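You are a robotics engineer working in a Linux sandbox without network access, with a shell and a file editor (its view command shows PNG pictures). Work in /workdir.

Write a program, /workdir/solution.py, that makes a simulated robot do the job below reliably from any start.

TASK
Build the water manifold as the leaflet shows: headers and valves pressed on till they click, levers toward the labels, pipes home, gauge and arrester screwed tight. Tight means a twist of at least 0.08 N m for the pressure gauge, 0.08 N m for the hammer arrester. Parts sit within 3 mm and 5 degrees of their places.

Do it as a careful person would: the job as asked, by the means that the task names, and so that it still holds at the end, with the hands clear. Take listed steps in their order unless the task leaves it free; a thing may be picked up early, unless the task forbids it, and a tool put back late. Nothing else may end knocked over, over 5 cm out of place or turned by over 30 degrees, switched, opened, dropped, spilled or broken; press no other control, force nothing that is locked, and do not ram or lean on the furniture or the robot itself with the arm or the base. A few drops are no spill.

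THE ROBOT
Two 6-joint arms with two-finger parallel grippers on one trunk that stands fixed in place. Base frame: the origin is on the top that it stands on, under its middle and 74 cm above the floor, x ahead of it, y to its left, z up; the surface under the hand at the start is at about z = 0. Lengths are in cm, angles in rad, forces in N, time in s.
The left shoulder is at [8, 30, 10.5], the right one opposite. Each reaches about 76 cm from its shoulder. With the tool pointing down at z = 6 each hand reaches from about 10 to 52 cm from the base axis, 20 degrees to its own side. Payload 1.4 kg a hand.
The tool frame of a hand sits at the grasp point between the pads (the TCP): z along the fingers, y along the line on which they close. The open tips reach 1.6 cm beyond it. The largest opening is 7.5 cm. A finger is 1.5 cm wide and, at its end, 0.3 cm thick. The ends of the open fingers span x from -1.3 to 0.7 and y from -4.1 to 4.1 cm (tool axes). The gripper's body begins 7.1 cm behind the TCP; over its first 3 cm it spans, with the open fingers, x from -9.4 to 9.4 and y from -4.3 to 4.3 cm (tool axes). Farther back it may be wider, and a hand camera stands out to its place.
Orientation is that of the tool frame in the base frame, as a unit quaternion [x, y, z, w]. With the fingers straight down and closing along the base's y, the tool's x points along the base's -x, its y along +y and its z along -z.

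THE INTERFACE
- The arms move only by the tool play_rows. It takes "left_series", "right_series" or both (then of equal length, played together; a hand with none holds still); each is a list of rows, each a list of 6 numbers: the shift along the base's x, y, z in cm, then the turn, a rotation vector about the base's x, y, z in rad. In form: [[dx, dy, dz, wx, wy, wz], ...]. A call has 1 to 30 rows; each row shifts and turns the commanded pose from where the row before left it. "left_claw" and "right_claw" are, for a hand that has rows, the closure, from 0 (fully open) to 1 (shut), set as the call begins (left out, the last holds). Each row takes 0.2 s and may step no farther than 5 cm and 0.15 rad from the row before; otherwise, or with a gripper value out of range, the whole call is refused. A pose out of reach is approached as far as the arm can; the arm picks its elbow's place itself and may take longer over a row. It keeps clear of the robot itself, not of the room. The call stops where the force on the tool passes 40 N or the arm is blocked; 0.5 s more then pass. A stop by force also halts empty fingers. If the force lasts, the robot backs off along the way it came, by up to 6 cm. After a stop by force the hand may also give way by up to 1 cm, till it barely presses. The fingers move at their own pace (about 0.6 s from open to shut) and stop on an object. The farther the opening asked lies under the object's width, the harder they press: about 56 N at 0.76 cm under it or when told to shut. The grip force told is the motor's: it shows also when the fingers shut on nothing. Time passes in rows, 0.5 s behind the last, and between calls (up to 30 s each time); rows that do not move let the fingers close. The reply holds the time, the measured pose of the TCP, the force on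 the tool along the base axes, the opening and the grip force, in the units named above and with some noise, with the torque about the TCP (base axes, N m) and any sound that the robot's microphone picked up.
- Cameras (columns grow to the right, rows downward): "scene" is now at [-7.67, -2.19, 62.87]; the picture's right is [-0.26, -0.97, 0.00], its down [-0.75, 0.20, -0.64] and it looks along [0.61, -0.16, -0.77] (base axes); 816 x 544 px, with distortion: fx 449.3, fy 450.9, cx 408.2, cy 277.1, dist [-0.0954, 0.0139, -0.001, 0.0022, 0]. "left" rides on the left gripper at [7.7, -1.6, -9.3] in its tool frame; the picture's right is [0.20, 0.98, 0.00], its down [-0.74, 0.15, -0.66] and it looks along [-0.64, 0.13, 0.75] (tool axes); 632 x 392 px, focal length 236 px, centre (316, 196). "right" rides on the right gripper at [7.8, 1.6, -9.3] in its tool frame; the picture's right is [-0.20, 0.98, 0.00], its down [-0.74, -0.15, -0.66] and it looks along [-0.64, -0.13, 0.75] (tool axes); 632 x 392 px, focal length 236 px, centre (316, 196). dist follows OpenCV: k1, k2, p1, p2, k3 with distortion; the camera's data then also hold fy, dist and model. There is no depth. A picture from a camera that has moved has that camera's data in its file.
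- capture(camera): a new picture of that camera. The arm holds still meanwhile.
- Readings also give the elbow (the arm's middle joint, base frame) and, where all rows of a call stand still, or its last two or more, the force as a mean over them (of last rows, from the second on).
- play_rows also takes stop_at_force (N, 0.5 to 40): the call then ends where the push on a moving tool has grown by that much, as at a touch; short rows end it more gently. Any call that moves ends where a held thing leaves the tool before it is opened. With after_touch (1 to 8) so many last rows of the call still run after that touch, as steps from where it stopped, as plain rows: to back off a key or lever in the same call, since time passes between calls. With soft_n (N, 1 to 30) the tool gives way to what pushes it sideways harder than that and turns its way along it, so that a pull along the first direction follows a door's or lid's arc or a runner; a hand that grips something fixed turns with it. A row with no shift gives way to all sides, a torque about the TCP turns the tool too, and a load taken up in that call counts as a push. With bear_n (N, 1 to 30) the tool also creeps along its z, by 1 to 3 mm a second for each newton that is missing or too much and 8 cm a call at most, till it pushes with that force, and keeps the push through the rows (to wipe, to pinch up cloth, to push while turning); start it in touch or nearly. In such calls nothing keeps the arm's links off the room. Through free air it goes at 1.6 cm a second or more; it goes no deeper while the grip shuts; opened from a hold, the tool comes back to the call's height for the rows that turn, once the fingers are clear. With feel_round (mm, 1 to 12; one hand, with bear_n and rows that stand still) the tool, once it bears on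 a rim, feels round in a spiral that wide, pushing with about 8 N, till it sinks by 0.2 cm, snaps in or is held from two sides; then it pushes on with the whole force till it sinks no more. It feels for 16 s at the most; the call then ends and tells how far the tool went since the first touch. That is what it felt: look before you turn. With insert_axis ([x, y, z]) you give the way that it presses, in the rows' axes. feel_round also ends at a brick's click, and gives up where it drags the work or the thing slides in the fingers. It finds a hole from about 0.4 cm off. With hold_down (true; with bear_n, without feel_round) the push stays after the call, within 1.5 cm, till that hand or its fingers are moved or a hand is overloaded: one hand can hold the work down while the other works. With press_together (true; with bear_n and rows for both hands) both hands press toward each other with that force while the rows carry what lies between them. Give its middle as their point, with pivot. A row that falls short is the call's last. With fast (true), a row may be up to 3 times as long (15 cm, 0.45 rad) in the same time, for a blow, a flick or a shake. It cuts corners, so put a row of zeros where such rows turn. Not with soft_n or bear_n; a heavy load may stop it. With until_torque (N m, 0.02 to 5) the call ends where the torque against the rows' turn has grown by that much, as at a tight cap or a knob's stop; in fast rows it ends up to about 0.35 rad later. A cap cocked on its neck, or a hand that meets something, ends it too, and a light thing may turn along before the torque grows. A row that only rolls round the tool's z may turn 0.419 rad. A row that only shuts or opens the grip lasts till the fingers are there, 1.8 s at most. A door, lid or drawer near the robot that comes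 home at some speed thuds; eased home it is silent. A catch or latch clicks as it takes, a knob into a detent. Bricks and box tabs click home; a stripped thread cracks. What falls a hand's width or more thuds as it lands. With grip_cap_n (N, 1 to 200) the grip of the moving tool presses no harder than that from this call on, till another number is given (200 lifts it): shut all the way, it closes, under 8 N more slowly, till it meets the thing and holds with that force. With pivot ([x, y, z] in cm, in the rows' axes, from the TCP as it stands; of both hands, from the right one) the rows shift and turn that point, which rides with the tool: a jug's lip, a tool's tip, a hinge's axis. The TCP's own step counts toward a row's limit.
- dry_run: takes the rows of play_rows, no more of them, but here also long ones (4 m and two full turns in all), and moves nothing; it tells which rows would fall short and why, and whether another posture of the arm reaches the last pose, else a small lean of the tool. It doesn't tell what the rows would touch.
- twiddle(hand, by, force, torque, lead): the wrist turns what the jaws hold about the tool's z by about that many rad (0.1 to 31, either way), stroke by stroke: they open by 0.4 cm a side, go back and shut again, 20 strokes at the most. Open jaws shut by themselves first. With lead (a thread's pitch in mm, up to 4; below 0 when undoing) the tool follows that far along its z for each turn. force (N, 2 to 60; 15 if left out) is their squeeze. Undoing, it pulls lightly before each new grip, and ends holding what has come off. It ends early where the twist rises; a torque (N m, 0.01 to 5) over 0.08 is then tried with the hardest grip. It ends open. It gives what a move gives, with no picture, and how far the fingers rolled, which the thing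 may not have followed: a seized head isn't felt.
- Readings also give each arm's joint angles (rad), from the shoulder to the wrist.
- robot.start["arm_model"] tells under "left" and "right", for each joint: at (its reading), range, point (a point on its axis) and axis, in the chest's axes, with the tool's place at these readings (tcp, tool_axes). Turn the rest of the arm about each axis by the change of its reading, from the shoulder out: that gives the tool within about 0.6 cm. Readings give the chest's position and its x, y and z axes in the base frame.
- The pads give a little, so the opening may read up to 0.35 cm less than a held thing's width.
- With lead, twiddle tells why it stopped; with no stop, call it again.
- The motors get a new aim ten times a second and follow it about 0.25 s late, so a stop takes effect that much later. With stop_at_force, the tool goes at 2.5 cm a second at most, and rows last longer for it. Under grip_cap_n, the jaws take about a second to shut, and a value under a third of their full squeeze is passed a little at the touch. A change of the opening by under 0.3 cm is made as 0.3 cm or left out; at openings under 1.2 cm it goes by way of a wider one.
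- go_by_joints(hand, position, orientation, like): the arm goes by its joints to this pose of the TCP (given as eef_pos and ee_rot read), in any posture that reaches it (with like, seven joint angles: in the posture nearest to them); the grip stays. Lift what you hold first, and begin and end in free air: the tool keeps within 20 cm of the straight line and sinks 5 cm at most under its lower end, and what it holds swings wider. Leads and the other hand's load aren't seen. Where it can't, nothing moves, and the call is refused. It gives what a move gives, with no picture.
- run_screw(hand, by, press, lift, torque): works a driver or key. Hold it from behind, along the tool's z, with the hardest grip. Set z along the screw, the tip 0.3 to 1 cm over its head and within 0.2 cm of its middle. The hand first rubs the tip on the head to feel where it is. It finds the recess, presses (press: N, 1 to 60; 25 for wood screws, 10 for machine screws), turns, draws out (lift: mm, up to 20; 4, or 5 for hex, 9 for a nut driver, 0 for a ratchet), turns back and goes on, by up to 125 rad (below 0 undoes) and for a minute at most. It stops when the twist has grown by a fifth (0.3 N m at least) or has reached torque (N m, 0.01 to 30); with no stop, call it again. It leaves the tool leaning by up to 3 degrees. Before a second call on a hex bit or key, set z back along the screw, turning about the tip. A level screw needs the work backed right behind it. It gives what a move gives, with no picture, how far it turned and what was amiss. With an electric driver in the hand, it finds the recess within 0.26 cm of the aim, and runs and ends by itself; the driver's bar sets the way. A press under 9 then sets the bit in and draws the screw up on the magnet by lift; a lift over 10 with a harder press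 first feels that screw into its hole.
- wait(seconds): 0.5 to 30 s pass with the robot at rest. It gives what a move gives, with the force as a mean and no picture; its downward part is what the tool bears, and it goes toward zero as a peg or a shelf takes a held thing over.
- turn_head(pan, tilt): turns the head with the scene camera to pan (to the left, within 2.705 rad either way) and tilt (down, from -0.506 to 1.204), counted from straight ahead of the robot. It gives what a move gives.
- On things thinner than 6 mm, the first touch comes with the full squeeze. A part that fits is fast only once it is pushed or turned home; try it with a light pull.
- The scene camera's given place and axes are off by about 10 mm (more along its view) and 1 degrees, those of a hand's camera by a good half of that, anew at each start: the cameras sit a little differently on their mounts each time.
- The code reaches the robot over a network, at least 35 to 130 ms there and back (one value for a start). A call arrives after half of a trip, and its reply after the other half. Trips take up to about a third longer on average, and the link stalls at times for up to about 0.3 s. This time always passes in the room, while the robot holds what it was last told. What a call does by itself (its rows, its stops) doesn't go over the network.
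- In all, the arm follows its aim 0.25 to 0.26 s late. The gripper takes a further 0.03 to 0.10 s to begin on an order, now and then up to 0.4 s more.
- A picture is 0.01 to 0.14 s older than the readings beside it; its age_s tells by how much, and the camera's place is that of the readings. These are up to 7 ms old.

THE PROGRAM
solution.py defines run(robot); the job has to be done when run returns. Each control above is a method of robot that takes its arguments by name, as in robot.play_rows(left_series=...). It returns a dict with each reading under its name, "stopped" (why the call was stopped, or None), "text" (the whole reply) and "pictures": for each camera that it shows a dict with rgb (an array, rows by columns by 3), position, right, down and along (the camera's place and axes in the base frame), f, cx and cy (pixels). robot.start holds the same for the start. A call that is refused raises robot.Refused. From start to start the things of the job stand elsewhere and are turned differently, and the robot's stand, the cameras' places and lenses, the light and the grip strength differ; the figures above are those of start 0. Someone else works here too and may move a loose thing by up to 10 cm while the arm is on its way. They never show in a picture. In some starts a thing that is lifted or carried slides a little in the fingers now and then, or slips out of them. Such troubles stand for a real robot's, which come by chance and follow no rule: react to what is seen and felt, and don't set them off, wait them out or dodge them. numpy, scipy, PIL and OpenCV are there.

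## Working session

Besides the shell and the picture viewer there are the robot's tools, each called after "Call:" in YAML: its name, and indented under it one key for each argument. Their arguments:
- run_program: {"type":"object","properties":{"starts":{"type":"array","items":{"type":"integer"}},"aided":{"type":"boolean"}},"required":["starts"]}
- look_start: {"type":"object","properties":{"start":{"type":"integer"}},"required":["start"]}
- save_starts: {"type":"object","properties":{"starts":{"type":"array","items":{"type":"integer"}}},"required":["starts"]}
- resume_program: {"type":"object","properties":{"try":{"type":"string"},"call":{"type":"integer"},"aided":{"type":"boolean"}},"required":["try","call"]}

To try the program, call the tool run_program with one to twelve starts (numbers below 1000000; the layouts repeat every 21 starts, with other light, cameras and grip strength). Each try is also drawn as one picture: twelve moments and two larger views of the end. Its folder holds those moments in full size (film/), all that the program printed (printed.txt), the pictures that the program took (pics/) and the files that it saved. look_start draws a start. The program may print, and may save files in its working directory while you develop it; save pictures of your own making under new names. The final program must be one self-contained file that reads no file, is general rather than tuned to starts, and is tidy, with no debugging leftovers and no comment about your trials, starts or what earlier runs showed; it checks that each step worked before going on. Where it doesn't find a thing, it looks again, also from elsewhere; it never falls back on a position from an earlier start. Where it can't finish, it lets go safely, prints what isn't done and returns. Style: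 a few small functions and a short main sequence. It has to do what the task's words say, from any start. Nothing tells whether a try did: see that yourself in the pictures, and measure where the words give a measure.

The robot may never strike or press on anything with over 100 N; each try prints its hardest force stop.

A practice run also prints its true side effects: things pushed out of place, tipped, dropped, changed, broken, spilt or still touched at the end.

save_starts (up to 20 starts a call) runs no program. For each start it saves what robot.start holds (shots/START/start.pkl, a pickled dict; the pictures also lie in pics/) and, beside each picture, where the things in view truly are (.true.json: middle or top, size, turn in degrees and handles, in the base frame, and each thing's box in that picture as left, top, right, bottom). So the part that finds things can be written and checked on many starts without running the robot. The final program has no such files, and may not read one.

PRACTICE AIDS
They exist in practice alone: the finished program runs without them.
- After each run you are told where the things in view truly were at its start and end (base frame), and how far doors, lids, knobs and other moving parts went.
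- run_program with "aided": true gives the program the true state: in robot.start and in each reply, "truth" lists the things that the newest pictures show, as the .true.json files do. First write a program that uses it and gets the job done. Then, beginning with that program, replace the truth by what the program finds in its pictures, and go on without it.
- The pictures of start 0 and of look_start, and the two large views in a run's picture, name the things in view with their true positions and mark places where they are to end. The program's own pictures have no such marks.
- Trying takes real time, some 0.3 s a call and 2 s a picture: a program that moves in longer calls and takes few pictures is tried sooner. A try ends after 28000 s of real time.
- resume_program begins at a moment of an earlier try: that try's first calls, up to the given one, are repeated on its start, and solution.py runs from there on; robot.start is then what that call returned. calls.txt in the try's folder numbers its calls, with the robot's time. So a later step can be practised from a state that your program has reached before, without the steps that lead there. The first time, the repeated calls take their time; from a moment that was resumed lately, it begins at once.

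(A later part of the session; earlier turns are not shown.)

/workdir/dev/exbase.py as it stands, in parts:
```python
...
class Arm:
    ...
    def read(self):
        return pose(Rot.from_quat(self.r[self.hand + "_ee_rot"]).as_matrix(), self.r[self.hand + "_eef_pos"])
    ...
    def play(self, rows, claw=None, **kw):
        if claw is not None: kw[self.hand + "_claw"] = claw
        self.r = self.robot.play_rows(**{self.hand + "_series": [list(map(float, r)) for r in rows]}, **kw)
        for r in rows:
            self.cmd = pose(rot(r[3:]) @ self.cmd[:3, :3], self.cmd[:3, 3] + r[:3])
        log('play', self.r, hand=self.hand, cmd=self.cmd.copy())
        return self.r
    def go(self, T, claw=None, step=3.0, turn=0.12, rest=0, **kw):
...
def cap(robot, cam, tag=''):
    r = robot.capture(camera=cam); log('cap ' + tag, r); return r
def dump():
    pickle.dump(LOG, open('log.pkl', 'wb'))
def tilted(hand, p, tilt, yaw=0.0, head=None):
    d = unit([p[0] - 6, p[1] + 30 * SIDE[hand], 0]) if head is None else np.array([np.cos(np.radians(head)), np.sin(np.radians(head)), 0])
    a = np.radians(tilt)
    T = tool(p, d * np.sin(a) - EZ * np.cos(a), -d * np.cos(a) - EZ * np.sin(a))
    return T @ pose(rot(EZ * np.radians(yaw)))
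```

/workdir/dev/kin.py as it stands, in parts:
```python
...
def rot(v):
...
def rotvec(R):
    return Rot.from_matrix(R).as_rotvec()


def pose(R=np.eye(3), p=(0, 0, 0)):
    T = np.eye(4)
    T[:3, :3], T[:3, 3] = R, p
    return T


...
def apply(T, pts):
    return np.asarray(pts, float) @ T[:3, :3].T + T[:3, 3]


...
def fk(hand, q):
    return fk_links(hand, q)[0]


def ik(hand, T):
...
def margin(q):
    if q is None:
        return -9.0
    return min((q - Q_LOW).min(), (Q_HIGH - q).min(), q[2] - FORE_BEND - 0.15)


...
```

View /workdir/v/a.png

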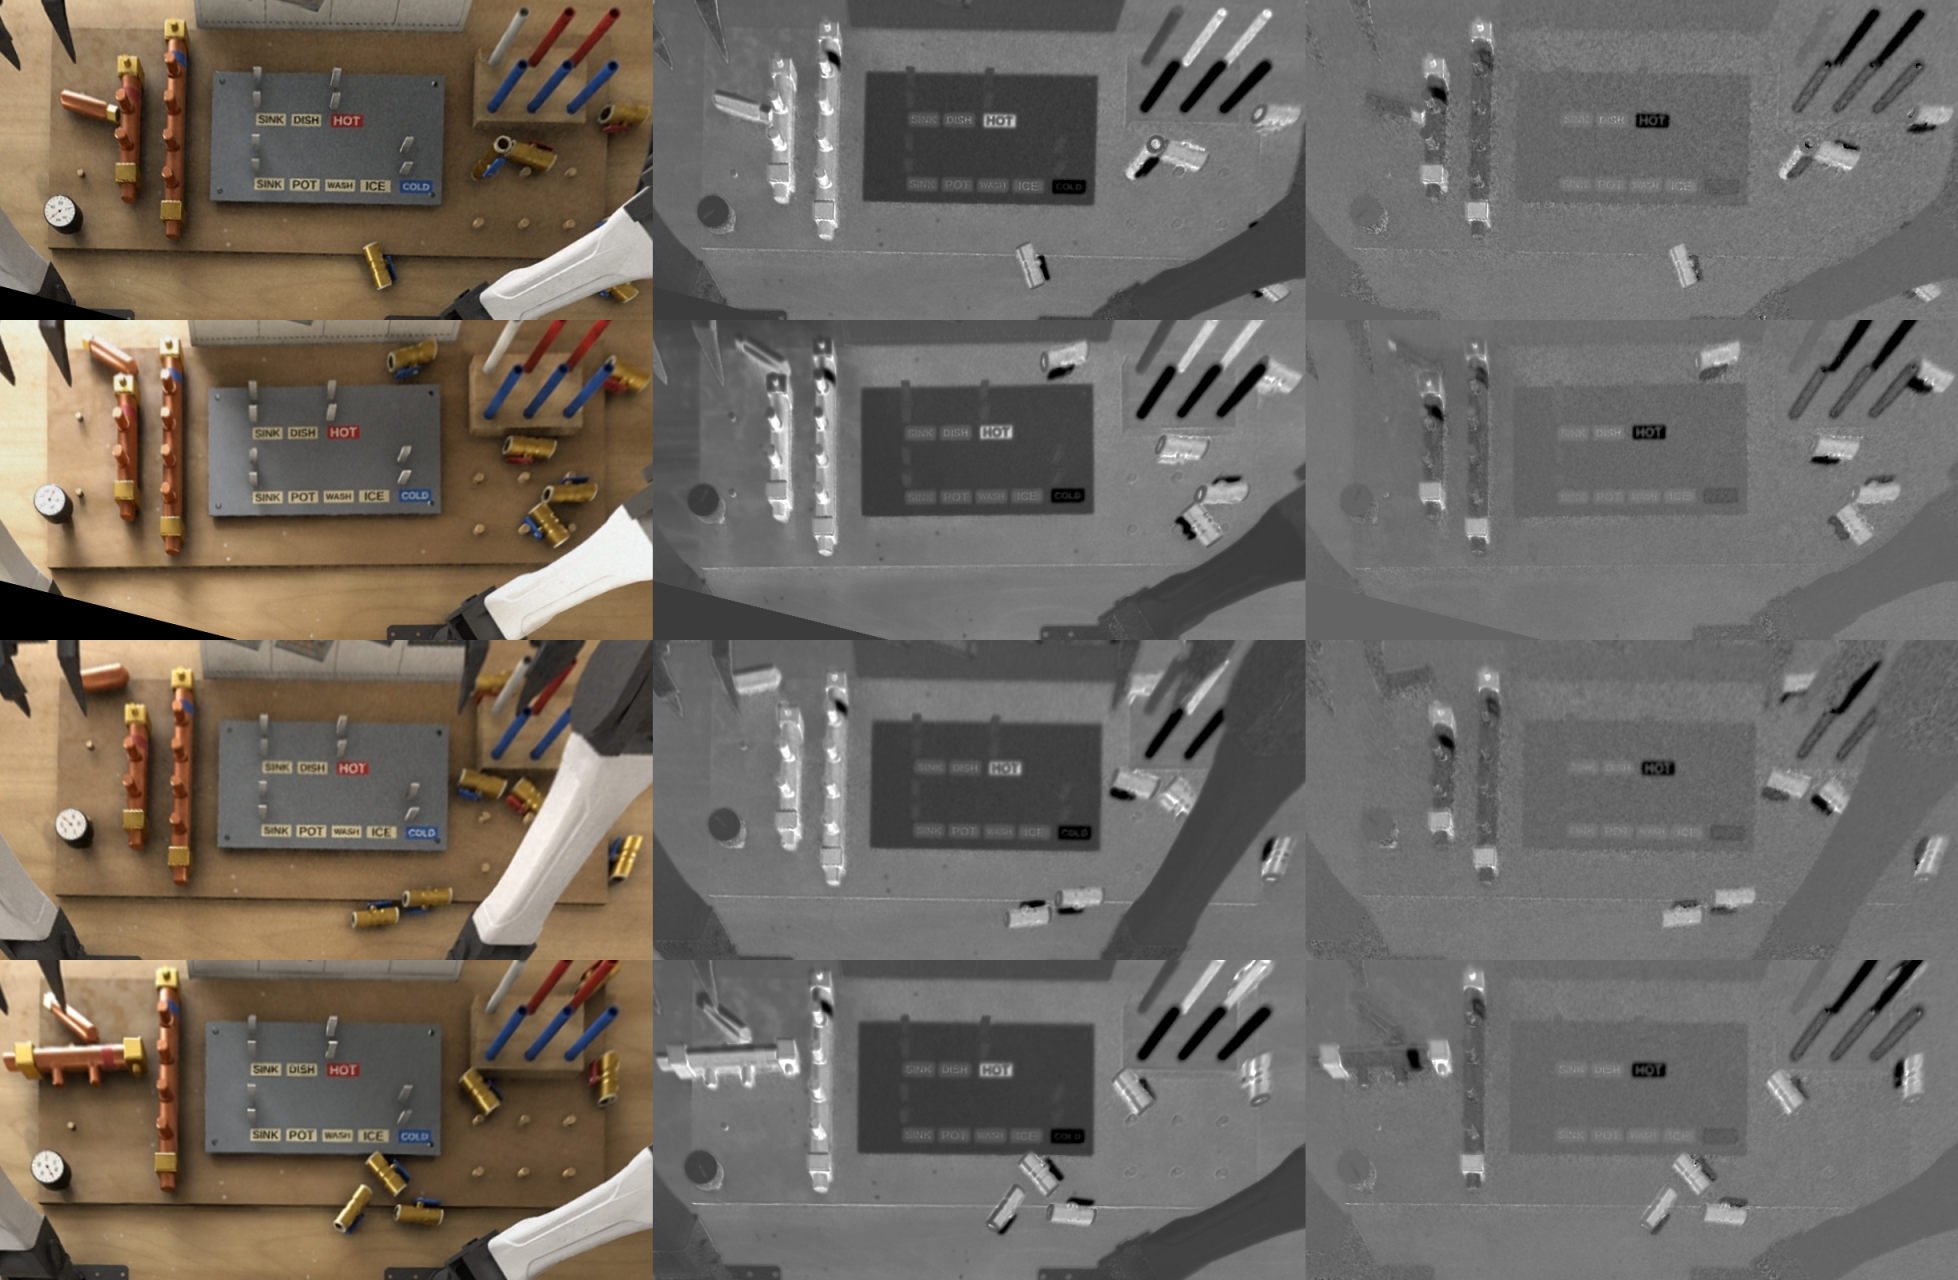

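View /workdir/v/b.png

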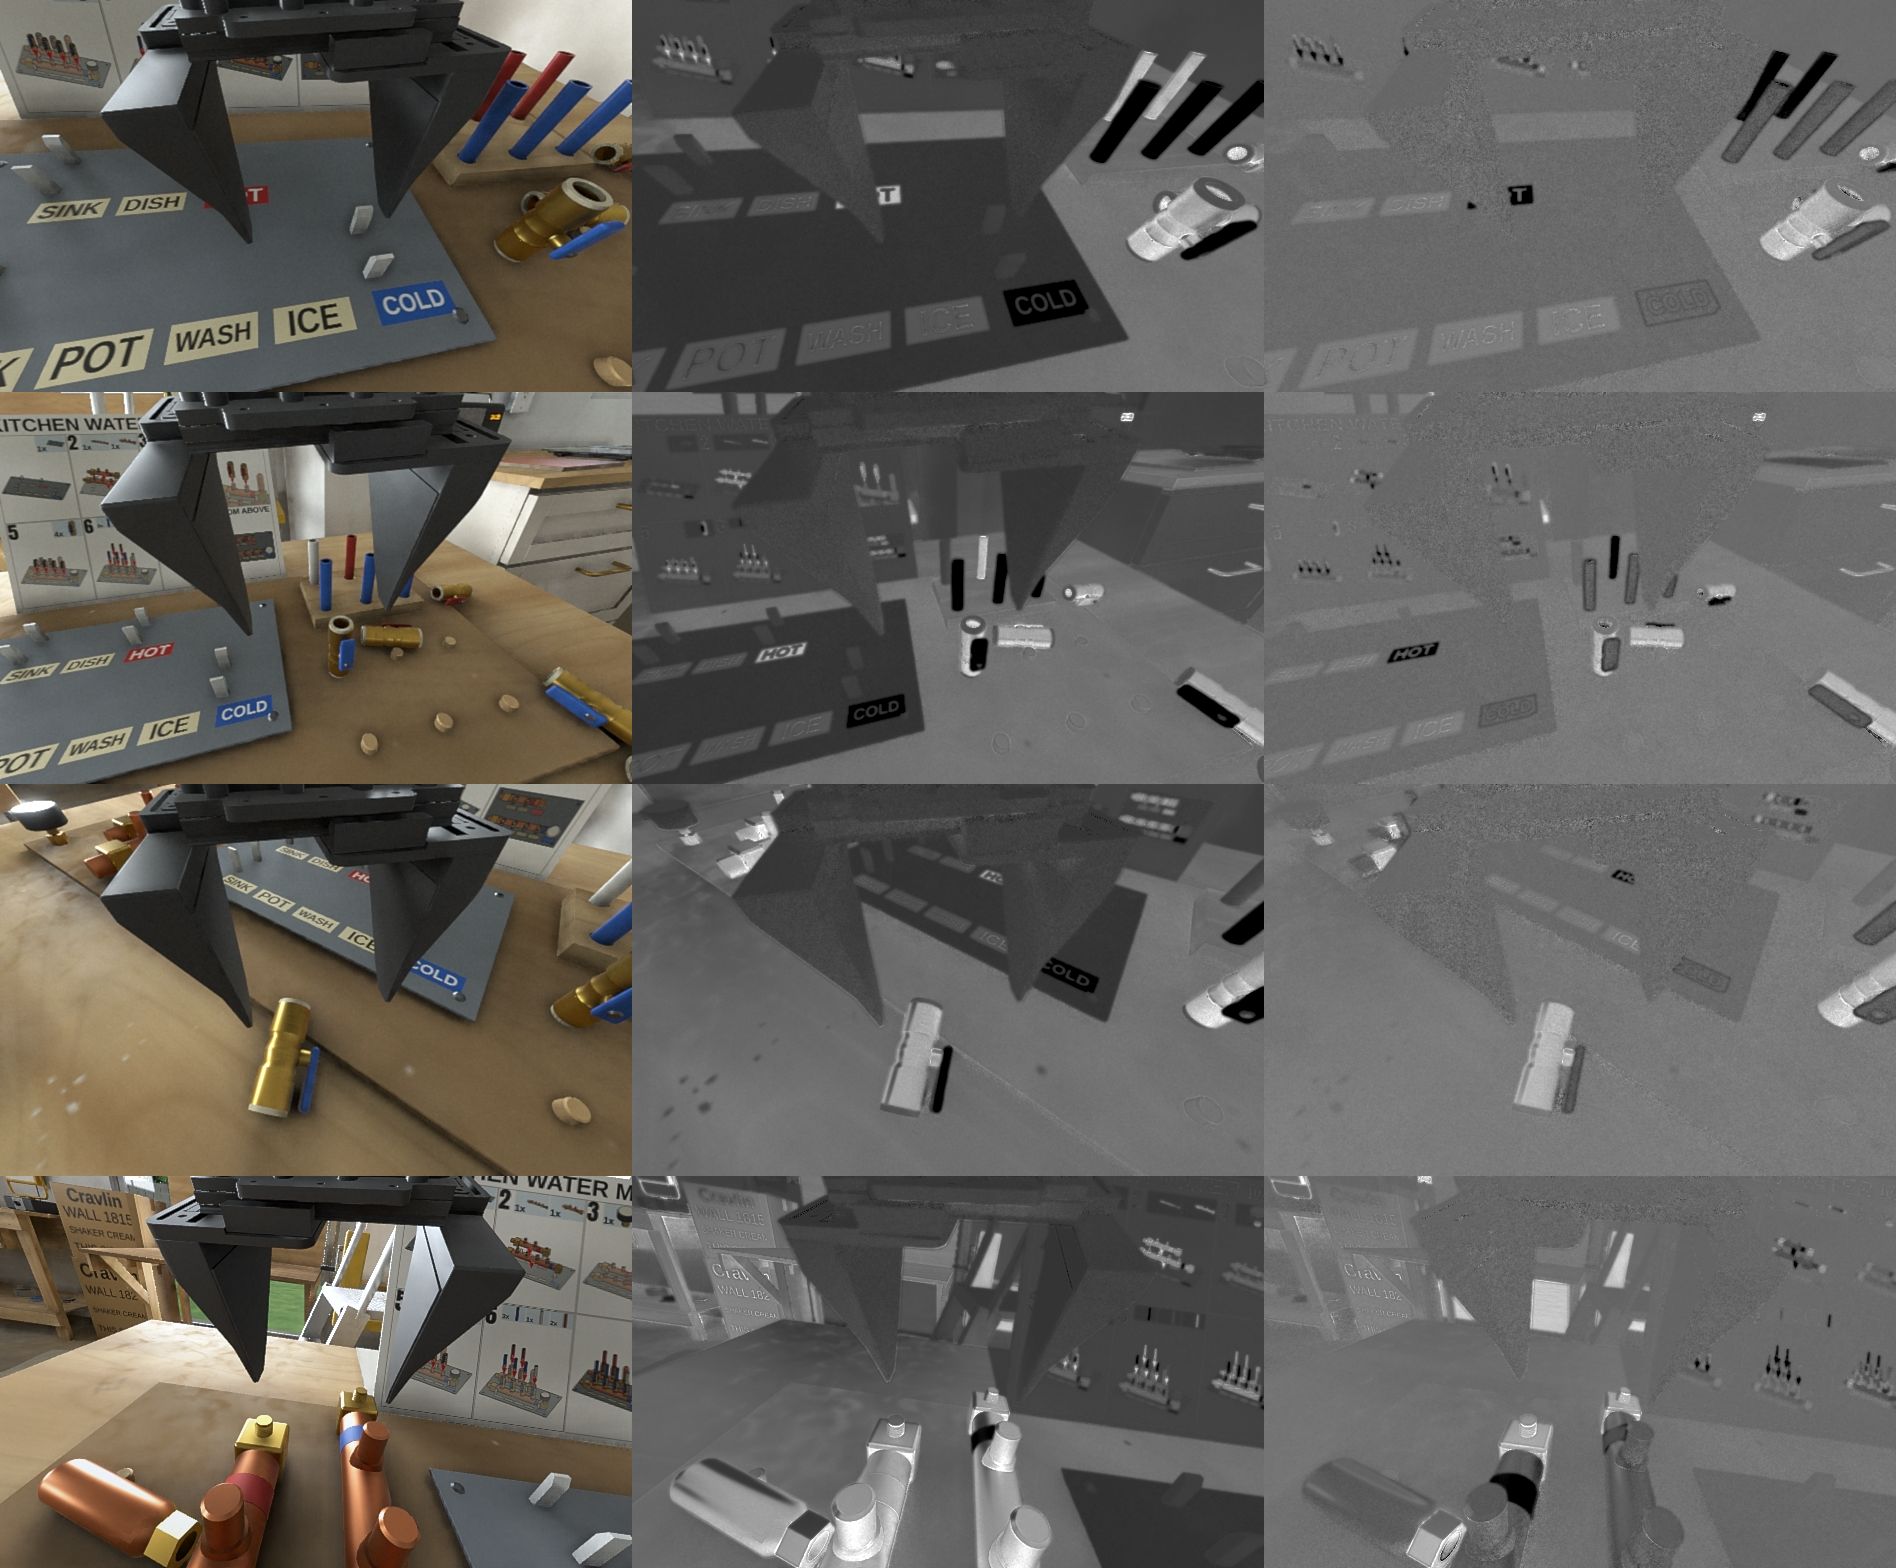

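```bash
cd /workdir; cat >> dev/exbase.py <<'EOF'
def delta(A, B):
    return np.r_[B[:3, 3] - A[:3, 3], rotvec(B[:3, :3] @ A[:3, :3].T)]
def playq(A, qs, claw=None, **kw):
    rows = []; T = A.cmd
    for q in qs:
        T2 = fk(A.hand, q); rows.append(delta(T, T2)); T = T2
    for i in range(0, len(rows), 30):
        A.play(rows[i:i + 30], claw, **kw)
def goq(A, q, claw=None, step=0.07):
    q0 = ik(A.hand, A.cmd)
    n = int(np.ceil(np.abs(q - q0).max() / step)) + 1
    playq(A, [q0 + (q - q0) * k / n for k in range(1, n + 1)], claw)
EOF
cat > dev/ex2.py <<'EOF'
def run(robot):
    np.set_printoptions(precision=4, suppress=True, linewidth=170)
    R, L = Arm(robot, 'right'), Arm(robot, 'left')
    t0 = time.time()
    R.go(tilted('right', (20, -50, 22), 30))
    R.go(tilted('right', (33, -12, 16), 25))
    q0 = ik('right', R.cmd)
    amp = np.array([.03, .06, .05, .09, .05, .05]); sg = np.array([1, 1, -1, 1, 1, 1])
    for u in np.r_[np.linspace(0, 1, 11), np.linspace(1, -1, 21), np.linspace(-1, 1, 21)]:
        qc = q0 + u * amp * sg
        playq(R, [qc])
        print('tri', round(u, 2), R.q() - q0, qc - R.q(), R.r['right_force'], R.r['right_torque'], R.r['time'])
    for k in range(4):
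        playq(R, [qc] * 5); print('hold', R.q() - q0)
    print('calls', time.time() - t0)
    for rep in range(3):
      for hold in [1, 2]:
        playq(R, [q0 + .7 * amp * (-1) ** rep] * 2)
        n = 28 // hold
        qs = [q0 + amp * sg * .8 * (-1) ** k * (1 - .7 * k / n) for k in range(n) for _ in range(hold)] + [q0]
        try: playq(R, qs)
        except robot.Refused as e: print(e); continue
        print('dither', hold, R.q() - q0, R.r['right_force'], R.r['time'])
    rng = np.random.default_rng(1)
    for A in (R, L):
        k = 0
        while k < 22:
            p = np.array([rng.uniform(24, 40), rng.uniform(-24, 6), rng.uniform(11, 20)])
            T = tilted(A.hand, p, rng.uniform(0, 45), 0) @ pose(rot([rng.uniform(-.4, .4), 0, 0]) @ rot([0, 0, rng.uniform(-1, 1)]))
            q = ik(A.hand, T)
            c = apply(T, (7.7, 0, -9.3)); al = T[:3, :3] @ (-.64, 0, .75)
            if margin(q) < .15 or c[2] < 13 or al[2] > -.4 or np.linalg.norm((c + al * (1 - c[2]) / al[2])[:2] - (38, -10)) > 14: continue
            k += 1
            if k == 1 and A is L:
                R.go(tilted('right', (25, -35, 24), 30)); L.go(tilted('left', (35, 20, 20), 30))
            A.go(T); cap(robot, A.hand)
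    print(time.time() - t0)
    dump()
EOF
cat dev/kin.py dev/exbase.py dev/ex2.py > solution.py
```

```text
(no output)
```

Call:
run_program:
  starts: [3,11]

```text
start 3: the program crashed; ended at 55 s after 64 calls; force stops 0; side effects: none; picture: runs/005_start3/film.png
truly, at the start (base frame, cm): blue plastic pipe middle [40.8, -35.0, 5.4], turned -90.0 degrees; blue plastic pipe middle [40.8, -41.0, 5.4], turned -90.0 degrees; blue plastic pipe middle [40.8, -47.0, 5.4], turned -90.0 degrees; white plastic pipe middle [47.8, -35.0, 5.4], turned -90.0 degrees; red plastic pipe middle [47.8, -41.0, 5.4], turned -90.0 degrees; red plastic pipe middle [47.8, -47.0, 5.4], turned -90.0 degrees; cold water header middle [36.1, 13.5, 3.7], turned 0.0 degrees; pressure gauge middle [26.8, 30.9, 3.2], turned 108.0 degrees; blue lever valve middle [29.4, -47.4, 2.0], turned 3.0 degrees; blue lever valve middle [23.8, -43.9, 2.0], turned 126.0 degrees; blue lever valve middle [24.8, -58.5, 1.1], turned -117.0 degrees; blue lever valve middle [50.0, -23.7, 2.0], turned -164.0 degrees; hot water header middle [36.1, 20.5, 3.7], turned 0.0 degrees; hammer arrester middle [51.1, 23.0, 2.1], turned -129.0 degrees; red lever valve middle [46.9, -56.2, 1.6], turned -156.0 degrees; red lever valve middle [35.6, -41.3, 2.0], turned 174.0 degrees
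truly, at the end (base frame, cm): blue plastic pipe middle [40.8, -35.0, 5.4], turned -90.0 degrees; blue plastic pipe middle [40.8, -41.0, 5.4], turned -90.0 degrees; blue plastic pipe middle [40.8, -47.0, 5.4], turned -90.0 degrees; white plastic pipe middle [47.8, -35.0, 5.4], turned -90.0 degrees; red plastic pipe middle [47.8, -41.0, 5.4], turned -90.0 degrees; red plastic pipe middle [47.8, -47.0, 5.4], turned -90.0 degrees; cold water header middle [36.1, 13.5, 3.7], turned 0.0 degrees; pressure gauge middle [26.8, 30.9, 3.2], turned 108.0 degrees; blue lever valve middle [29.4, -47.4, 2.0], turned 3.0 degrees; blue lever valve middle [23.8, -43.9, 2.0], turned 126.0 degrees; blue lever valve middle [50.0, -23.7, 2.0], turned -164.0 degrees; hot water header middle [36.1, 20.5, 3.7], turned 0.0 degrees; hammer arrester middle [51.1, 23.0, 2.1], turned -129.0 degrees; red lever valve middle [35.6, -41.3, 2.0], turned 174.0 degrees; manifold mounting plate middle [36.3, -10.0, 2.7], turned -90.0 degrees; plumbing parts board middle [36.3, -10.0, 1.4], turned -90.0 degrees
[ 0.005   0.018  -0.0253  0.0255  0.0128  0.012 ] [-3.0, -2.7, -2.2] [0.06, -0.05, 0.06] 41.2
tri 0.4 [0.004  0.009  0.0053 0.0105 0.0032 0.003 ] [ 0.008   0.015  -0.0253  0.0255  0.0168  0.017 ] [-2.3, -2.4, -2.6] [0.1, -0.06, 0.04] 42.0
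tri 0.5 [ 0.005   0.018  -0.0057  0.0245  0.0072  0.007 ] [ 0.01    0.012  -0.0193  0.0205  0.0178  0.018 ] [-3.3, -3.1, -3.4] [0.07, -0.06, 0.08] 42.7
tri 0.6 [ 0.014   0.018  -0.0057  0.0295  0.0172  0.016 ] [ 0.004   0.018  -0.0243  0.0245  0.0128  0.014 ] [-3.6, -3.4, -2.1] [0.11, -0.02, 0.06] 43.5
tri 0.7 [ 0.014   0.027  -0.0127  0.0385  0.0212  0.021 ] [ 0.007   0.015  -0.0223  0.0245  0.0138  0.014 ] [-3.2, -3.2, -2.7] [0.07, -0.05, 0.06] 44.2
tri 0.8 [ 0.018   0.033  -0.0157  0.0475  0.0222  0.028 ] [ 0.006   0.015  -0.0243  0.0245  0.0178  0.012 ] [-3.0, -2.9, -3.5] [0.07, -0.03, 0.06] 45.0
tri 0.9 [ 0.018   0.039  -0.0217  0.0555  0.0282  0.028 ] [ 0.009   0.015  -0.0233  0.0255  0.0168  0.017 ] [-2.7, -3.6, -3.1] [0.05, -0.02, 0.06] 45.7
tri 1.0 [ 0.019   0.047  -0.0287  0.0665  0.0312  0.033 ] [ 0.011   0.013  -0.0213  0.0235  0.0188  0.017 ] [-3.1, -2.0, -3.9] [0.1, -0.03, 0.04] 46.5
hold [ 0.019   0.047  -0.0287  0.0665  0.0312  0.035 ]
hold [ 0.019   0.047  -0.0287  0.0665  0.0312  0.035 ]
hold [ 0.021   0.047  -0.0297  0.0665  0.0312  0.035 ]
hold [ 0.021   0.049  -0.0297  0.0685  0.0312  0.035 ]
calls 47.86861991882324
row 2 steps farther than a row can; nothing moved
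row 3 steps farther than a row can; nothing moved
Traceback (most recent call last):
  File "solution.py", line 157, in run
    playq(R, [q0 + .7 * amp * (-1) ** rep] * 2)
    ~~~~~^^^^^^^^^^^^^^^^^^^^^^^^^^^^^^^^^^^^^^
  File "solution.py", line 135, in playq
    A.play(rows[i:i + 30], claw, **kw)
    ~~~~~~^^^^^^^^^^^^^^^^^^^^^^^^^^^^
  File "solution.py", line 100, in play
    self.r = self.robot.play_rows(**{self.hand + "_series": [list(map(float, r)) for r in rows]}, **kw)
             ~~~~~~~~~~~~~~~~~~~~^^^^^^^^^^^^^^^^^^^^^^^^^^^^^^^^^^^^^^^^^^^^^^^^^^^^^^^^^^^^^^^^^^^^^^
Refused: row 1 steps farther than a row can; nothing moved

start 11: the program crashed; ended at 62 s after 64 calls; force stops 0; side effects: none; picture: runs/005_start11/film.png
truly, at the start (base frame, cm): blue plastic pipe middle [40.8, -35.0, 5.4], turned -90.0 degrees; blue plastic pipe middle [40.8, -41.0, 5.4], turned -90.0 degrees; blue plastic pipe middle [40.8, -47.0, 5.4], turned -90.0 degrees; white plastic pipe middle [47.8, -35.0, 5.4], turned -90.0 degrees; red plastic pipe middle [47.8, -41.0, 5.4], turned -90.0 degrees; red plastic pipe middle [47.8, -47.0, 5.4], turned -90.0 degrees; cold water header middle [36.1, 13.5, 3.7], turned 0.0 degrees; pressure gauge middle [21.5, 32.0, 3.2], turned 156.0 degrees; blue lever valve middle [28.0, -42.6, 2.0], turned -62.0 degrees; blue lever valve middle [17.5, -19.2, 1.7], turned 133.0 degrees; blue lever valve middle [27.8, -47.5, 2.0], turned 121.0 degrees; blue lever valve middle [50.5, -22.5, 2.0], turned 73.0 degrees; hot water header middle [36.1, 20.5, 3.7], turned 0.0 degrees; hammer arrester middle [50.8, 28.3, 2.1], turned -103.0 degrees; red lever valve middle [53.8, -43.8, 1.7], turned -7.0 degrees; red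 lever valve middle [41.7, -56.9, 1.5], turned -134.0 degrees
truly, at the end (base frame, cm): blue plastic pipe middle [40.8, -35.0, 5.4], turned -90.0 degrees; blue plastic pipe middle [40.8, -41.0, 5.4], turned -90.0 degrees; blue plastic pipe middle [40.8, -47.0, 5.4], turned -90.0 degrees; white plastic pipe middle [47.8, -35.0, 5.4], turned -90.0 degrees; red plastic pipe middle [47.8, -41.0, 5.4], turned -90.0 degrees; red plastic pipe middle [47.8, -47.0, 5.4], turned -90.0 degrees; cold water header middle [36.1, 13.5, 3.7], turned 0.0 degrees; pressure gauge middle [21.5, 32.0, 3.2], turned 156.0 degrees; blue lever valve middle [28.0, -42.6, 2.0], turned -62.0 degrees; blue lever valve middle [17.5, -19.2, 1.7], turned 133.0 degrees; blue lever valve middle [27.8, -47.5, 2.0], turned 121.0 degrees; blue lever valve middle [50.5, -22.5, 2.0], turned 73.0 degrees; hot water header middle [36.1, 20.5, 3.7], turned 0.0 degrees; hammer arrester middle [50.8, 28.3, 2.1], turned -103.0 degrees; red lever valve middle [53.8, -43.8, 1.7], turned -7.0 degrees; red lever valve middle [41.7, -56.9, 1.5], turned -134.0 degrees
0.011   0.018  -0.0253  0.0255  0.0188  0.012 ] [-2.7, -3.3, -1.9] [0.08, -0.06, 0.04] 46.3
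tri 0.4 [0.002  0.002  0.0083 0.0075 0.0022 0.005 ] [ 0.01    0.022  -0.0283  0.0285  0.0178  0.015 ] [-2.3, -3.2, -3.7] [0.08, -0.05, 0.07] 47.1
tri 0.5 [ 0.007   0.016  -0.0077  0.0225  0.0102  0.012 ] [ 0.008   0.014  -0.0173  0.0225  0.0148  0.013 ] [-3.2, -3.3, -3.4] [0.04, -0.08, 0.07] 48.0
tri 0.6 [ 0.007   0.016  -0.0087  0.0275  0.0162  0.016 ] [ 0.011   0.02   -0.0213  0.0265  0.0138  0.014 ] [-2.4, -2.9, -2.8] [0.09, -0.04, 0.07] 48.8
tri 0.7 [ 0.009   0.025  -0.0107  0.0335  0.0162  0.017 ] [ 0.012   0.017  -0.0243  0.0295  0.0188  0.018 ] [-3.7, -3.4, -2.9] [0.06, -0.07, 0.05] 49.7
tri 0.8 [ 0.012   0.032  -0.0177  0.0435  0.0222  0.023 ] [ 0.012   0.016  -0.0223  0.0285  0.0178  0.017 ] [-2.6, -2.6, -2.3] [0.09, -0.06, 0.07] 50.5
tri 0.9 [ 0.016   0.04   -0.0287  0.0575  0.0282  0.031 ] [ 0.011   0.014  -0.0163  0.0235  0.0168  0.014 ] [-2.8, -3.6, -2.8] [0.12, -0.03, 0.05] 51.4
tri 1.0 [ 0.018   0.042  -0.0297  0.0645  0.0312  0.035 ] [ 0.012   0.018  -0.0203  0.0255  0.0188  0.015 ] [-1.5, -3.4, -2.5] [0.08, -0.05, 0.07] 52.3
hold [ 0.018   0.044  -0.0317  0.0665  0.0332  0.035 ]
hold [ 0.019   0.044  -0.0317  0.0665  0.0332  0.035 ]
hold [ 0.019   0.044  -0.0317  0.0665  0.0332  0.035 ]
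hold [ 0.019   0.044  -0.0337  0.0665  0.0332  0.035 ]
calls 52.66810464859009
row 2 steps farther than a row can; nothing moved
row 3 steps farther than a row can; nothing moved
Traceback (most recent call last):
  File "solution.py", line 157, in run
    playq(R, [q0 + .7 * amp * (-1) ** rep] * 2)
    ~~~~~^^^^^^^^^^^^^^^^^^^^^^^^^^^^^^^^^^^^^^
  File "solution.py", line 135, in playq
    A.play(rows[i:i + 30], claw, **kw)
    ~~~~~~^^^^^^^^^^^^^^^^^^^^^^^^^^^^
  File "solution.py", line 100, in play
    self.r = self.robot.play_rows(**{self.hand + "_series": [list(map(float, r)) for r in rows]}, **kw)
             ~~~~~~~~~~~~~~~~~~~~^^^^^^^^^^^^^^^^^^^^^^^^^^^^^^^^^^^^^^^^^^^^^^^^^^^^^^^^^^^^^^^^^^^^^^
Refused: row 1 steps farther than a row can; nothing moved
```

```bash
cd /workdir; ls -la --time-style=full-iso runs/005*/; cut -c1-190 runs/005_start3/printed.txt | head -60
```

```text
runs/005_start11/:
total 1592
drwxr-xr-x 4 agent agent    4096 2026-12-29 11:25:16.646910473 +0000 .
drwxr-xr-x 6 agent agent    4096 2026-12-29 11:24:16.322908268 +0000 ..
-rw-r--r-- 1 agent agent    1205 1970-01-01 00:00:00.000000000 +0000 calls.txt
drwxr-xr-x 2 agent agent    4096 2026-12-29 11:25:16.638910473 +0000 film
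-rw-r--r-- 1 agent agent 1588615 1970-01-01 00:00:00.000000000 +0000 film.png
drwxr-xr-x 2 agent agent    4096 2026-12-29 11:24:13.965942637 +0000 pics
-rw-r--r-- 1 agent agent    9562 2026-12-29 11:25:10.042910232 +0000 printed.txt
-rw-r--r-- 1 agent agent    7224 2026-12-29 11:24:13.443553289 +0000 solution.py

runs/005_start3/:
total 1792
drwxr-xr-x 4 agent agent    4096 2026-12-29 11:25:13.510910358 +0000 .
drwxr-xr-x 6 agent agent    4096 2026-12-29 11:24:16.322908268 +0000 ..
-rw-r--r-- 1 agent agent    1204 1970-01-01 00:00:00.000000000 +0000 calls.txt
drwxr-xr-x 2 agent agent    4096 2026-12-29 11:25:13.498910358 +0000 film
-rw-r--r-- 1 agent agent 1793887 1970-01-01 00:00:00.000000000 +0000 film.png
drwxr-xr-x 2 agent agent    4096 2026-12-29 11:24:16.745189862 +0000 pics
-rw-r--r-- 1 agent agent    9542 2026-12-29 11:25:07.574910141 +0000 printed.txt
-rw-r--r-- 1 agent agent    7224 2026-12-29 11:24:16.340836516 +0000 solution.py
right cmd [ 20. -50.  22.] err [-0.35  0.64 -1.12] [2.8 1.7 2.2] F [-1.9, -0.3, -2.7] t 2.6 []
right cmd [ 33. -12.  16.] err [-0.63 -0.98 -0.57] [-1.3  1.1 -1.9] F [-2.7, -2.7, -4.1] t 6.0 []
tri 0.0 [-0.007  -0.015   0.0263  0.0125  0.0192  0.014 ] [ 0.007   0.015  -0.0263 -0.0125 -0.0192 -0.014 ] [-3.6, -2.1, -3.5] [-0.09, 0.03, -0.07] 6.8
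tri 0.1 [-0.007  -0.008   0.0173  0.0125  0.0172  0.014 ] [ 0.01    0.014  -0.0223 -0.0035 -0.0122 -0.009 ] [-3.1, -1.6, -2.8] [-0.05, -0.02, -0.09] 7.5
tri 0.2 [-0.005  -0.007   0.0173  0.0145  0.0172  0.014 ] [ 0.011   0.019  -0.0273  0.0035 -0.0072 -0.004 ] [-3.3, -2.7, -2.9] [-0.01, 0.02, -0.07] 8.3
tri 0.3 [-0.     -0.      0.0123  0.0145  0.0172  0.014 ] [ 0.009   0.018  -0.0273  0.0125 -0.0022  0.001 ] [-2.8, -3.4, -2.9] [0.04, -0.05, -0.03] 9.0
tri 0.4 [0.002  0.007  0.0063 0.0145 0.0192 0.014 ] [ 0.01    0.017  -0.0263  0.0215  0.0008  0.006 ] [-2.3, -2.8, -2.3] [-0.01, -0.05, -0.02] 9.8
tri 0.5 [0.011  0.013  0.0013 0.0195 0.0212 0.016 ] [ 0.004   0.017  -0.0263  0.0255  0.0038  0.009 ] [-2.9, -2.4, -1.8] [0.06, -0.07, 0.07] 10.6
tri 0.6 [ 0.012   0.016  -0.0017  0.0265  0.0212  0.016 ] [ 0.006   0.02   -0.0283  0.0275  0.0088  0.014 ] [-2.9, -2.7, -2.3] [0.08, -0.08, 0.08] 11.3
tri 0.7 [ 0.018   0.027  -0.0107  0.0385  0.0222  0.021 ] [ 0.003   0.015  -0.0243  0.0245  0.0128  0.014 ] [-2.8, -1.9, -3.0] [0.09, -0.09, 0.08] 12.1
tri 0.8 [ 0.018   0.037  -0.0227  0.0555  0.0262  0.03  ] [ 0.006   0.011  -0.0173  0.0165  0.0138  0.01  ] [-1.9, -2.4, -2.7] [0.11, -0.04, 0.09] 13.0
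tri 0.9 [ 0.018   0.037  -0.0227  0.0555  0.0262  0.03  ] [ 0.009   0.017  -0.0223  0.0255  0.0188  0.015 ] [-2.1, -2.8, -2.4] [0.08, -0.05, 0.06] 13.8
tri 1.0 [ 0.021   0.047  -0.0317  0.0695  0.0332  0.035 ] [ 0.009   0.013  -0.0183  0.0205  0.0168  0.015 ] [-1.9, -3.5, -3.8] [0.03, -0.04, 0.06] 14.5
tri 1.0 [ 0.023   0.047  -0.0317  0.0735  0.0352  0.037 ] [ 0.007   0.013  -0.0183  0.0165  0.0148  0.013 ] [-3.1, -2.2, -3.6] [0.08, -0.02, 0.07] 15.3
tri 0.9 [ 0.021   0.047  -0.0317  0.0715  0.0352  0.037 ] [ 0.006   0.007  -0.0133  0.0095  0.0098  0.008 ] [-1.6, -2.0, -1.6] [0.01, -0.03, 0.06] 16.0
tri 0.8 [ 0.021   0.047  -0.0317  0.0715  0.0352  0.035 ] [ 0.003   0.001  -0.0083  0.0005  0.0048  0.005 ] [-1.2, -1.3, -0.7] [0.0, 0.01, 0.0] 16.8
tri 0.7 [ 0.018   0.047  -0.0317  0.0715  0.0332  0.035 ] [ 0.003  -0.005  -0.0033 -0.0085  0.0018  0.    ] [-1.5, -0.8, -0.4] [0.01, -0.02, -0.02] 17.5
tri 0.6 [ 0.018   0.046  -0.0317  0.0715  0.0332  0.035 ] [ 0.     -0.01    0.0017 -0.0175 -0.0032 -0.005 ] [0.2, -0.2, 1.1] [0.0, 0.09, 0.01] 18.3
tri 0.5 [ 0.016   0.046  -0.0317  0.0695  0.0312  0.033 ] [-0.001  -0.016   0.0067 -0.0245 -0.0062 -0.008 ] [0.5, 0.7, 1.3] [-0.06, 0.05, -0.05] 19.1
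tri 0.4 [ 0.016   0.046  -0.0317  0.0595  0.0312  0.035 ] [-0.004  -0.022   0.0117 -0.0235 -0.0112 -0.015 ] [1.5, 2.3, 2.7] [-0.05, 0.08, -0.04] 19.8
tri 0.3 [ 0.016   0.046  -0.0297  0.0485  0.0312  0.03  ] [-0.007  -0.028   0.0147 -0.0215 -0.0162 -0.015 ] [2.4, 2.4, 2.2] [-0.07, 0.04, -0.03] 20.6
tri 0.2 [ 0.012   0.04   -0.0297  0.0435  0.0282  0.023 ] [-0.006  -0.028   0.0197 -0.0255 -0.0182 -0.013 ] [2.8, 3.4, 2.9] [-0.02, 0.04, -0.04] 21.3
tri 0.1 [ 0.011   0.033  -0.0297  0.0365  0.0242  0.016 ] [-0.008  -0.027   0.0247 -0.0275 -0.0192 -0.011 ] [2.8, 3.4, 2.4] [-0.04, 0.04, -0.06] 22.1
tri 0.0 [ 0.011   0.027  -0.0197  0.0245  0.0222  0.016 ] [-0.011  -0.027   0.0197 -0.0245 -0.0222 -0.016 ] [2.4, 2.7, 2.5] [-0.03, 0.0, -0.07] 22.9
tri -0.1 [ 0.004   0.016  -0.0087  0.0105  0.0122  0.007 ] [-0.007  -0.022   0.0137 -0.0195 -0.0172 -0.012 ] [2.6, 3.1, 2.8] [-0.08, 0.05, -0.09] 23.6
tri -0.2 [ 0.002   0.009  -0.0057  0.0015  0.0072  0.003 ] [-0.008  -0.021   0.0157 -0.0195 -0.0172 -0.013 ] [3.1, 3.7, 2.5] [-0.03, 0.06, -0.08] 24.4
tri -0.3 [-0.002  -0.      0.0033 -0.0055  0.0032 -0.003 ] [-0.007  -0.018   0.0117 -0.0215 -0.0182 -0.012 ] [3.0, 3.6, 2.1] [-0.06, 0.05, -0.07] 25.1
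tri -0.4 [-0.007  -0.001   0.0053 -0.0135 -0.0018 -0.009 ] [-0.005  -0.023   0.0147 -0.0225 -0.0182 -0.011 ] [2.8, 3.2, 2.3] [-0.07, 0.06, -0.06] 25.9
tri -0.5 [-0.009  -0.008   0.0103 -0.0245 -0.0088 -0.016 ] [-0.006  -0.022   0.0147 -0.0205 -0.0162 -0.009 ] [3.1, 3.5, 2.1] [-0.08, 0.04, -0.07] 26.6
tri -0.6 [-0.01   -0.014   0.0153 -0.0335 -0.0108 -0.016 ] [-0.008  -0.022   0.0147 -0.0205 -0.0192 -0.014 ] [2.9, 3.0, 1.9] [-0.07, 0.03, -0.06] 27.4
tri -0.7 [-0.014  -0.021   0.0203 -0.0415 -0.0178 -0.021 ] [-0.007  -0.021   0.0147 -0.0215 -0.0172 -0.014 ] [3.4, 2.0, 2.0] [-0.05, 0.06, -0.06] 28.1
tri -0.8 [-0.016  -0.026   0.0243 -0.0505 -0.0228 -0.024 ] [-0.008  -0.022   0.0157 -0.0215 -0.0172 -0.016 ] [3.5, 2.3, 3.2] [-0.08, 0.02, -0.09] 28.9
tri -0.9 [-0.017  -0.028   0.0243 -0.0545 -0.0248 -0.03  ] [-0.01   -0.026   0.0207 -0.0265 -0.0202 -0.015 ] [3.8, 2.2, 1.8] [-0.08, 0.04, -0.09] 29.6
tri -1.0 [-0.024  -0.031   0.0273 -0.0625 -0.0328 -0.037 ] [-0.006  -0.029   0.0227 -0.0275 -0.0172 -0.013 ] [2.3, 2.5, 2.4] [-0.03, 0.07, -0.09] 30.4
tri -1.0 [-0.024  -0.031   0.0293 -0.0645 -0.0348 -0.038 ] [-0.006  -0.029   0.0207 -0.0255 -0.0152 -0.012 ] [1.7, 2.2, 1.9] [-0.08, 0.06, -0.05] 31.1
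tri -0.9 [-0.024  -0.031   0.0293 -0.0645 -0.0348 -0.037 ] [-0.003  -0.023   0.0157 -0.0165 -0.0102 -0.008 ] [2.7, 2.8, 1.5] [-0.04, 0.05, -0.05] 31.9
tri -0.8 [-0.024  -0.031   0.0293 -0.0645 -0.0348 -0.037 ] [ 0.     -0.017   0.0107 -0.0075 -0.0052 -0.003 ] [2.8, 2.2, 2.6] [-0.02, 0.05, -0.07] 32.6
tri -0.7 [-0.021  -0.031   0.0293 -0.0625 -0.0328 -0.037 ] [ 0.     -0.011   0.0057 -0.0005 -0.0022  0.002 ] [0.0, 0.7, 0.7] [0.03, 0.0, 0.03] 33.4
tri -0.6 [-0.021  -0.031   0.0293 -0.0625 -0.0328 -0.037 ] [ 0.003  -0.005   0.0007  0.0085  0.0028  0.007 ] [1.8, 1.9, 1.9] [-0.01, 0.02, 0.0] 34.1
tri -0.5 [-0.019  -0.031   0.0293 -0.0625 -0.0318 -0.037 ] [ 0.004   0.001  -0.0043  0.0175  0.0068  0.012 ] [0.4, 0.4, -0.2] [0.03, -0.06, 0.04] 34.9
tri -0.4 [-0.019  -0.031   0.0293 -0.0625 -0.0318 -0.037 ] [ 0.007   0.007  -0.0093  0.0265  0.0118  0.017 ] [0.1, -0.2, -0.9] [0.06, -0.02, 0.02] 35.6
tri -0.3 [-0.017  -0.031   0.0273 -0.0525 -0.0298 -0.03  ] [ 0.008   0.013  -0.0123  0.0255  0.0148  0.015 ] [-1.7, -2.2, -1.5] [0.02, -0.06, 0.07] 36.4
tri -0.2 [-0.017  -0.029   0.0273 -0.0455 -0.0298 -0.028 ] [ 0.011   0.017  -0.0173  0.0275  0.0198  0.018 ] [-1.2, -2.3, -2.5] [0.05, -0.06, 0.08] 37.2
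tri -0.1 [-0.009  -0.017   0.0273 -0.0315 -0.0188 -0.017 ] [ 0.006   0.011  -0.0223  0.0225  0.0138  0.012 ] [-2.8, -2.5, -3.3] [0.07, -0.07, 0.07] 38.0
tri 0.0 [-0.009  -0.015   0.0263 -0.0265 -0.0178 -0.014 ] [ 0.009   0.015  -0.0263  0.0265  0.0178  0.014 ] [-3.0, -3.1, -3.3] [0.05, -0.05, 0.06] 38.7
tri 0.1 [-0.007  -0.007   0.0153 -0.0135 -0.0138 -0.009 ] [ 0.01    0.013  -0.0203  0.0225  0.0188  0.014 ] [-2.5, -2.8, -2.5] [0.04, -0.05, 0.07] 39.5
tri 0.2 [-0.002  -0.001   0.0123 -0.0015 -0.0088 -0.002 ] [ 0.008   0.013  -0.0223  0.0195  0.0188  0.012 ] [-2.8, -3.7, -2.8] [0.1, -0.02, 0.1] 40.4
tri 0.3 [ 0.004  -0.      0.0103  0.0015  0.0022  0.003 ] [ 0.005   0.018  -0.0253  0.0255  0.0128  0.012 ] [-3.0, -2.7, -2.2] [0.06, -0.05, 0.06] 41.2
tri 0.4 [0.004  0.009  0.0053 0.0105 0.0032 0.003 ] [ 0.008   0.015  -0.0253  0.0255  0.0168  0.017 ] [-2.3, -2.4, -2.6] [0.1, -0.06, 0.04] 42.0
tri 0.5 [ 0.005   0.018  -0.0057  0.0245  0.0072  0.007 ] [ 0.01    0.012  -0.0193  0.0205  0.0178  0.018 ] [-3.3, -3.1, -3.4] [0.07, -0.06, 0.08] 42.7
tri 0.6 [ 0.014   0.018  -0.0057  0.0295  0.0172  0.016 ] [ 0.004   0.018  -0.0243  0.0245  0.0128  0.014 ] [-3.6, -3.4, -2.1] [0.11, -0.02, 0.06] 43.5
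tri 0.7 [ 0.014   0.027  -0.0127  0.0385  0.0212  0.021 ] [ 0.007   0.015  -0.0223  0.0245  0.0138  0.014 ] [-3.2, -3.2, -2.7] [0.07, -0.05, 0.06] 44.2
tri 0.8 [ 0.018   0.033  -0.0157  0.0475  0.0222  0.028 ] [ 0.006   0.015  -0.0243  0.0245  0.0178  0.012 ] [-3.0, -2.9, -3.5] [0.07, -0.03, 0.06] 45.0
tri 0.9 [ 0.018   0.039  -0.0217  0.0555  0.0282  0.028 ] [ 0.009   0.015  -0.0233  0.0255  0.0168  0.017 ] [-2.7, -3.6, -3.1] [0.05, -0.02, 0.06] 45.7
tri 1.0 [ 0.019   0.047  -0.0287  0.0665  0.0312  0.033 ] [ 0.011   0.013  -0.0213  0.0235  0.0188  0.017 ] [-3.1, -2.0, -3.9] [0.1, -0.03, 0.04] 46.5
hold [ 0.019   0.047  -0.0287  0.0665  0.0312  0.035 ]
hold [ 0.019   0.047  -0.0287  0.0665  0.0312  0.035 ]
hold [ 0.021   0.047  -0.0297  0.0665  0.0312  0.035 ]
hold [ 0.021   0.049  -0.0297  0.0685  0.0312  0.035 ]
calls 47.86861991882324
```

```bash
cd /workdir; cat > dev/ex2.py <<'EOF'
def run(robot):
    np.set_printoptions(precision=4, suppress=True, linewidth=170)
    R, L = Arm(robot, 'right'), Arm(robot, 'left')
    t0 = time.time()
    R.go(tilted('right', (20, -50, 22), 30))
    R.go(tilted('right', (33, -12, 16), 25))
    q0 = ik('right', R.cmd)
    amp = np.array([.008, .02, .021, .024, .018, .014]); sg = np.array([1, 1, -1, 1, 1, 1])
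    for hold, a0, a1 in [(1, 2.5, .8), (1, 1.8, .8), (2, 1.7, .8)]:
      for rep in range(4):
        playq(R, [q0 + amp * sg * (-1) ** rep, q0 + 2 * amp * sg * (-1) ** rep])
        n = 14 // hold
        qs = [q0 + amp * sg * (-1) ** k * (a0 + (a1 - a0) * k / n) for k in range(n) for _ in range(hold)] + [q0]
        try: playq(R, [q0] + qs)
        except robot.Refused as e: print(e); continue
        print('dither', hold, a0, ik('right', R.read()) - q0, R.read()[:3, 3] - fk('right', q0)[:3, 3], R.r['right_force'], R.r['time'])
    rng = np.random.default_rng(1)
    for A in (R, L):
        k = 0
        while k < 26:
            p = np.array([rng.uniform(24, 40), rng.uniform(-24, 6), rng.uniform(11, 20)])
            T = tilted(A.hand, p, rng.uniform(0, 45), 0) @ pose(rot([rng.uniform(-.4, .4), 0, 0]) @ rot([0, 0, rng.uniform(-1, 1)]))
            q = ik(A.hand, T)
            c = apply(T, (7.7, 0, -9.3)); al = T[:3, :3] @ (-.64, 0, .75)
            if margin(q) < .15 or c[2] < 13 or al[2] > -.4 or np.linalg.norm((c + al * (1 - c[2]) / al[2])[:2] - (38, -10)) > 14: continue
            k += 1
            if k == 1 and A is L:
                R.go(tilted('right', (25, -35, 24), 30)); L.go(tilted('left', (35, 20, 20), 30))
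            A.go(T); t1 = time.time(); cap(robot, A.hand); print(time.time() - t1)
    print(time.time() - t0)
    dump()
EOF
cat dev/kin.py dev/exbase.py dev/ex2.py > solution.py
```

```text
(no output)
```

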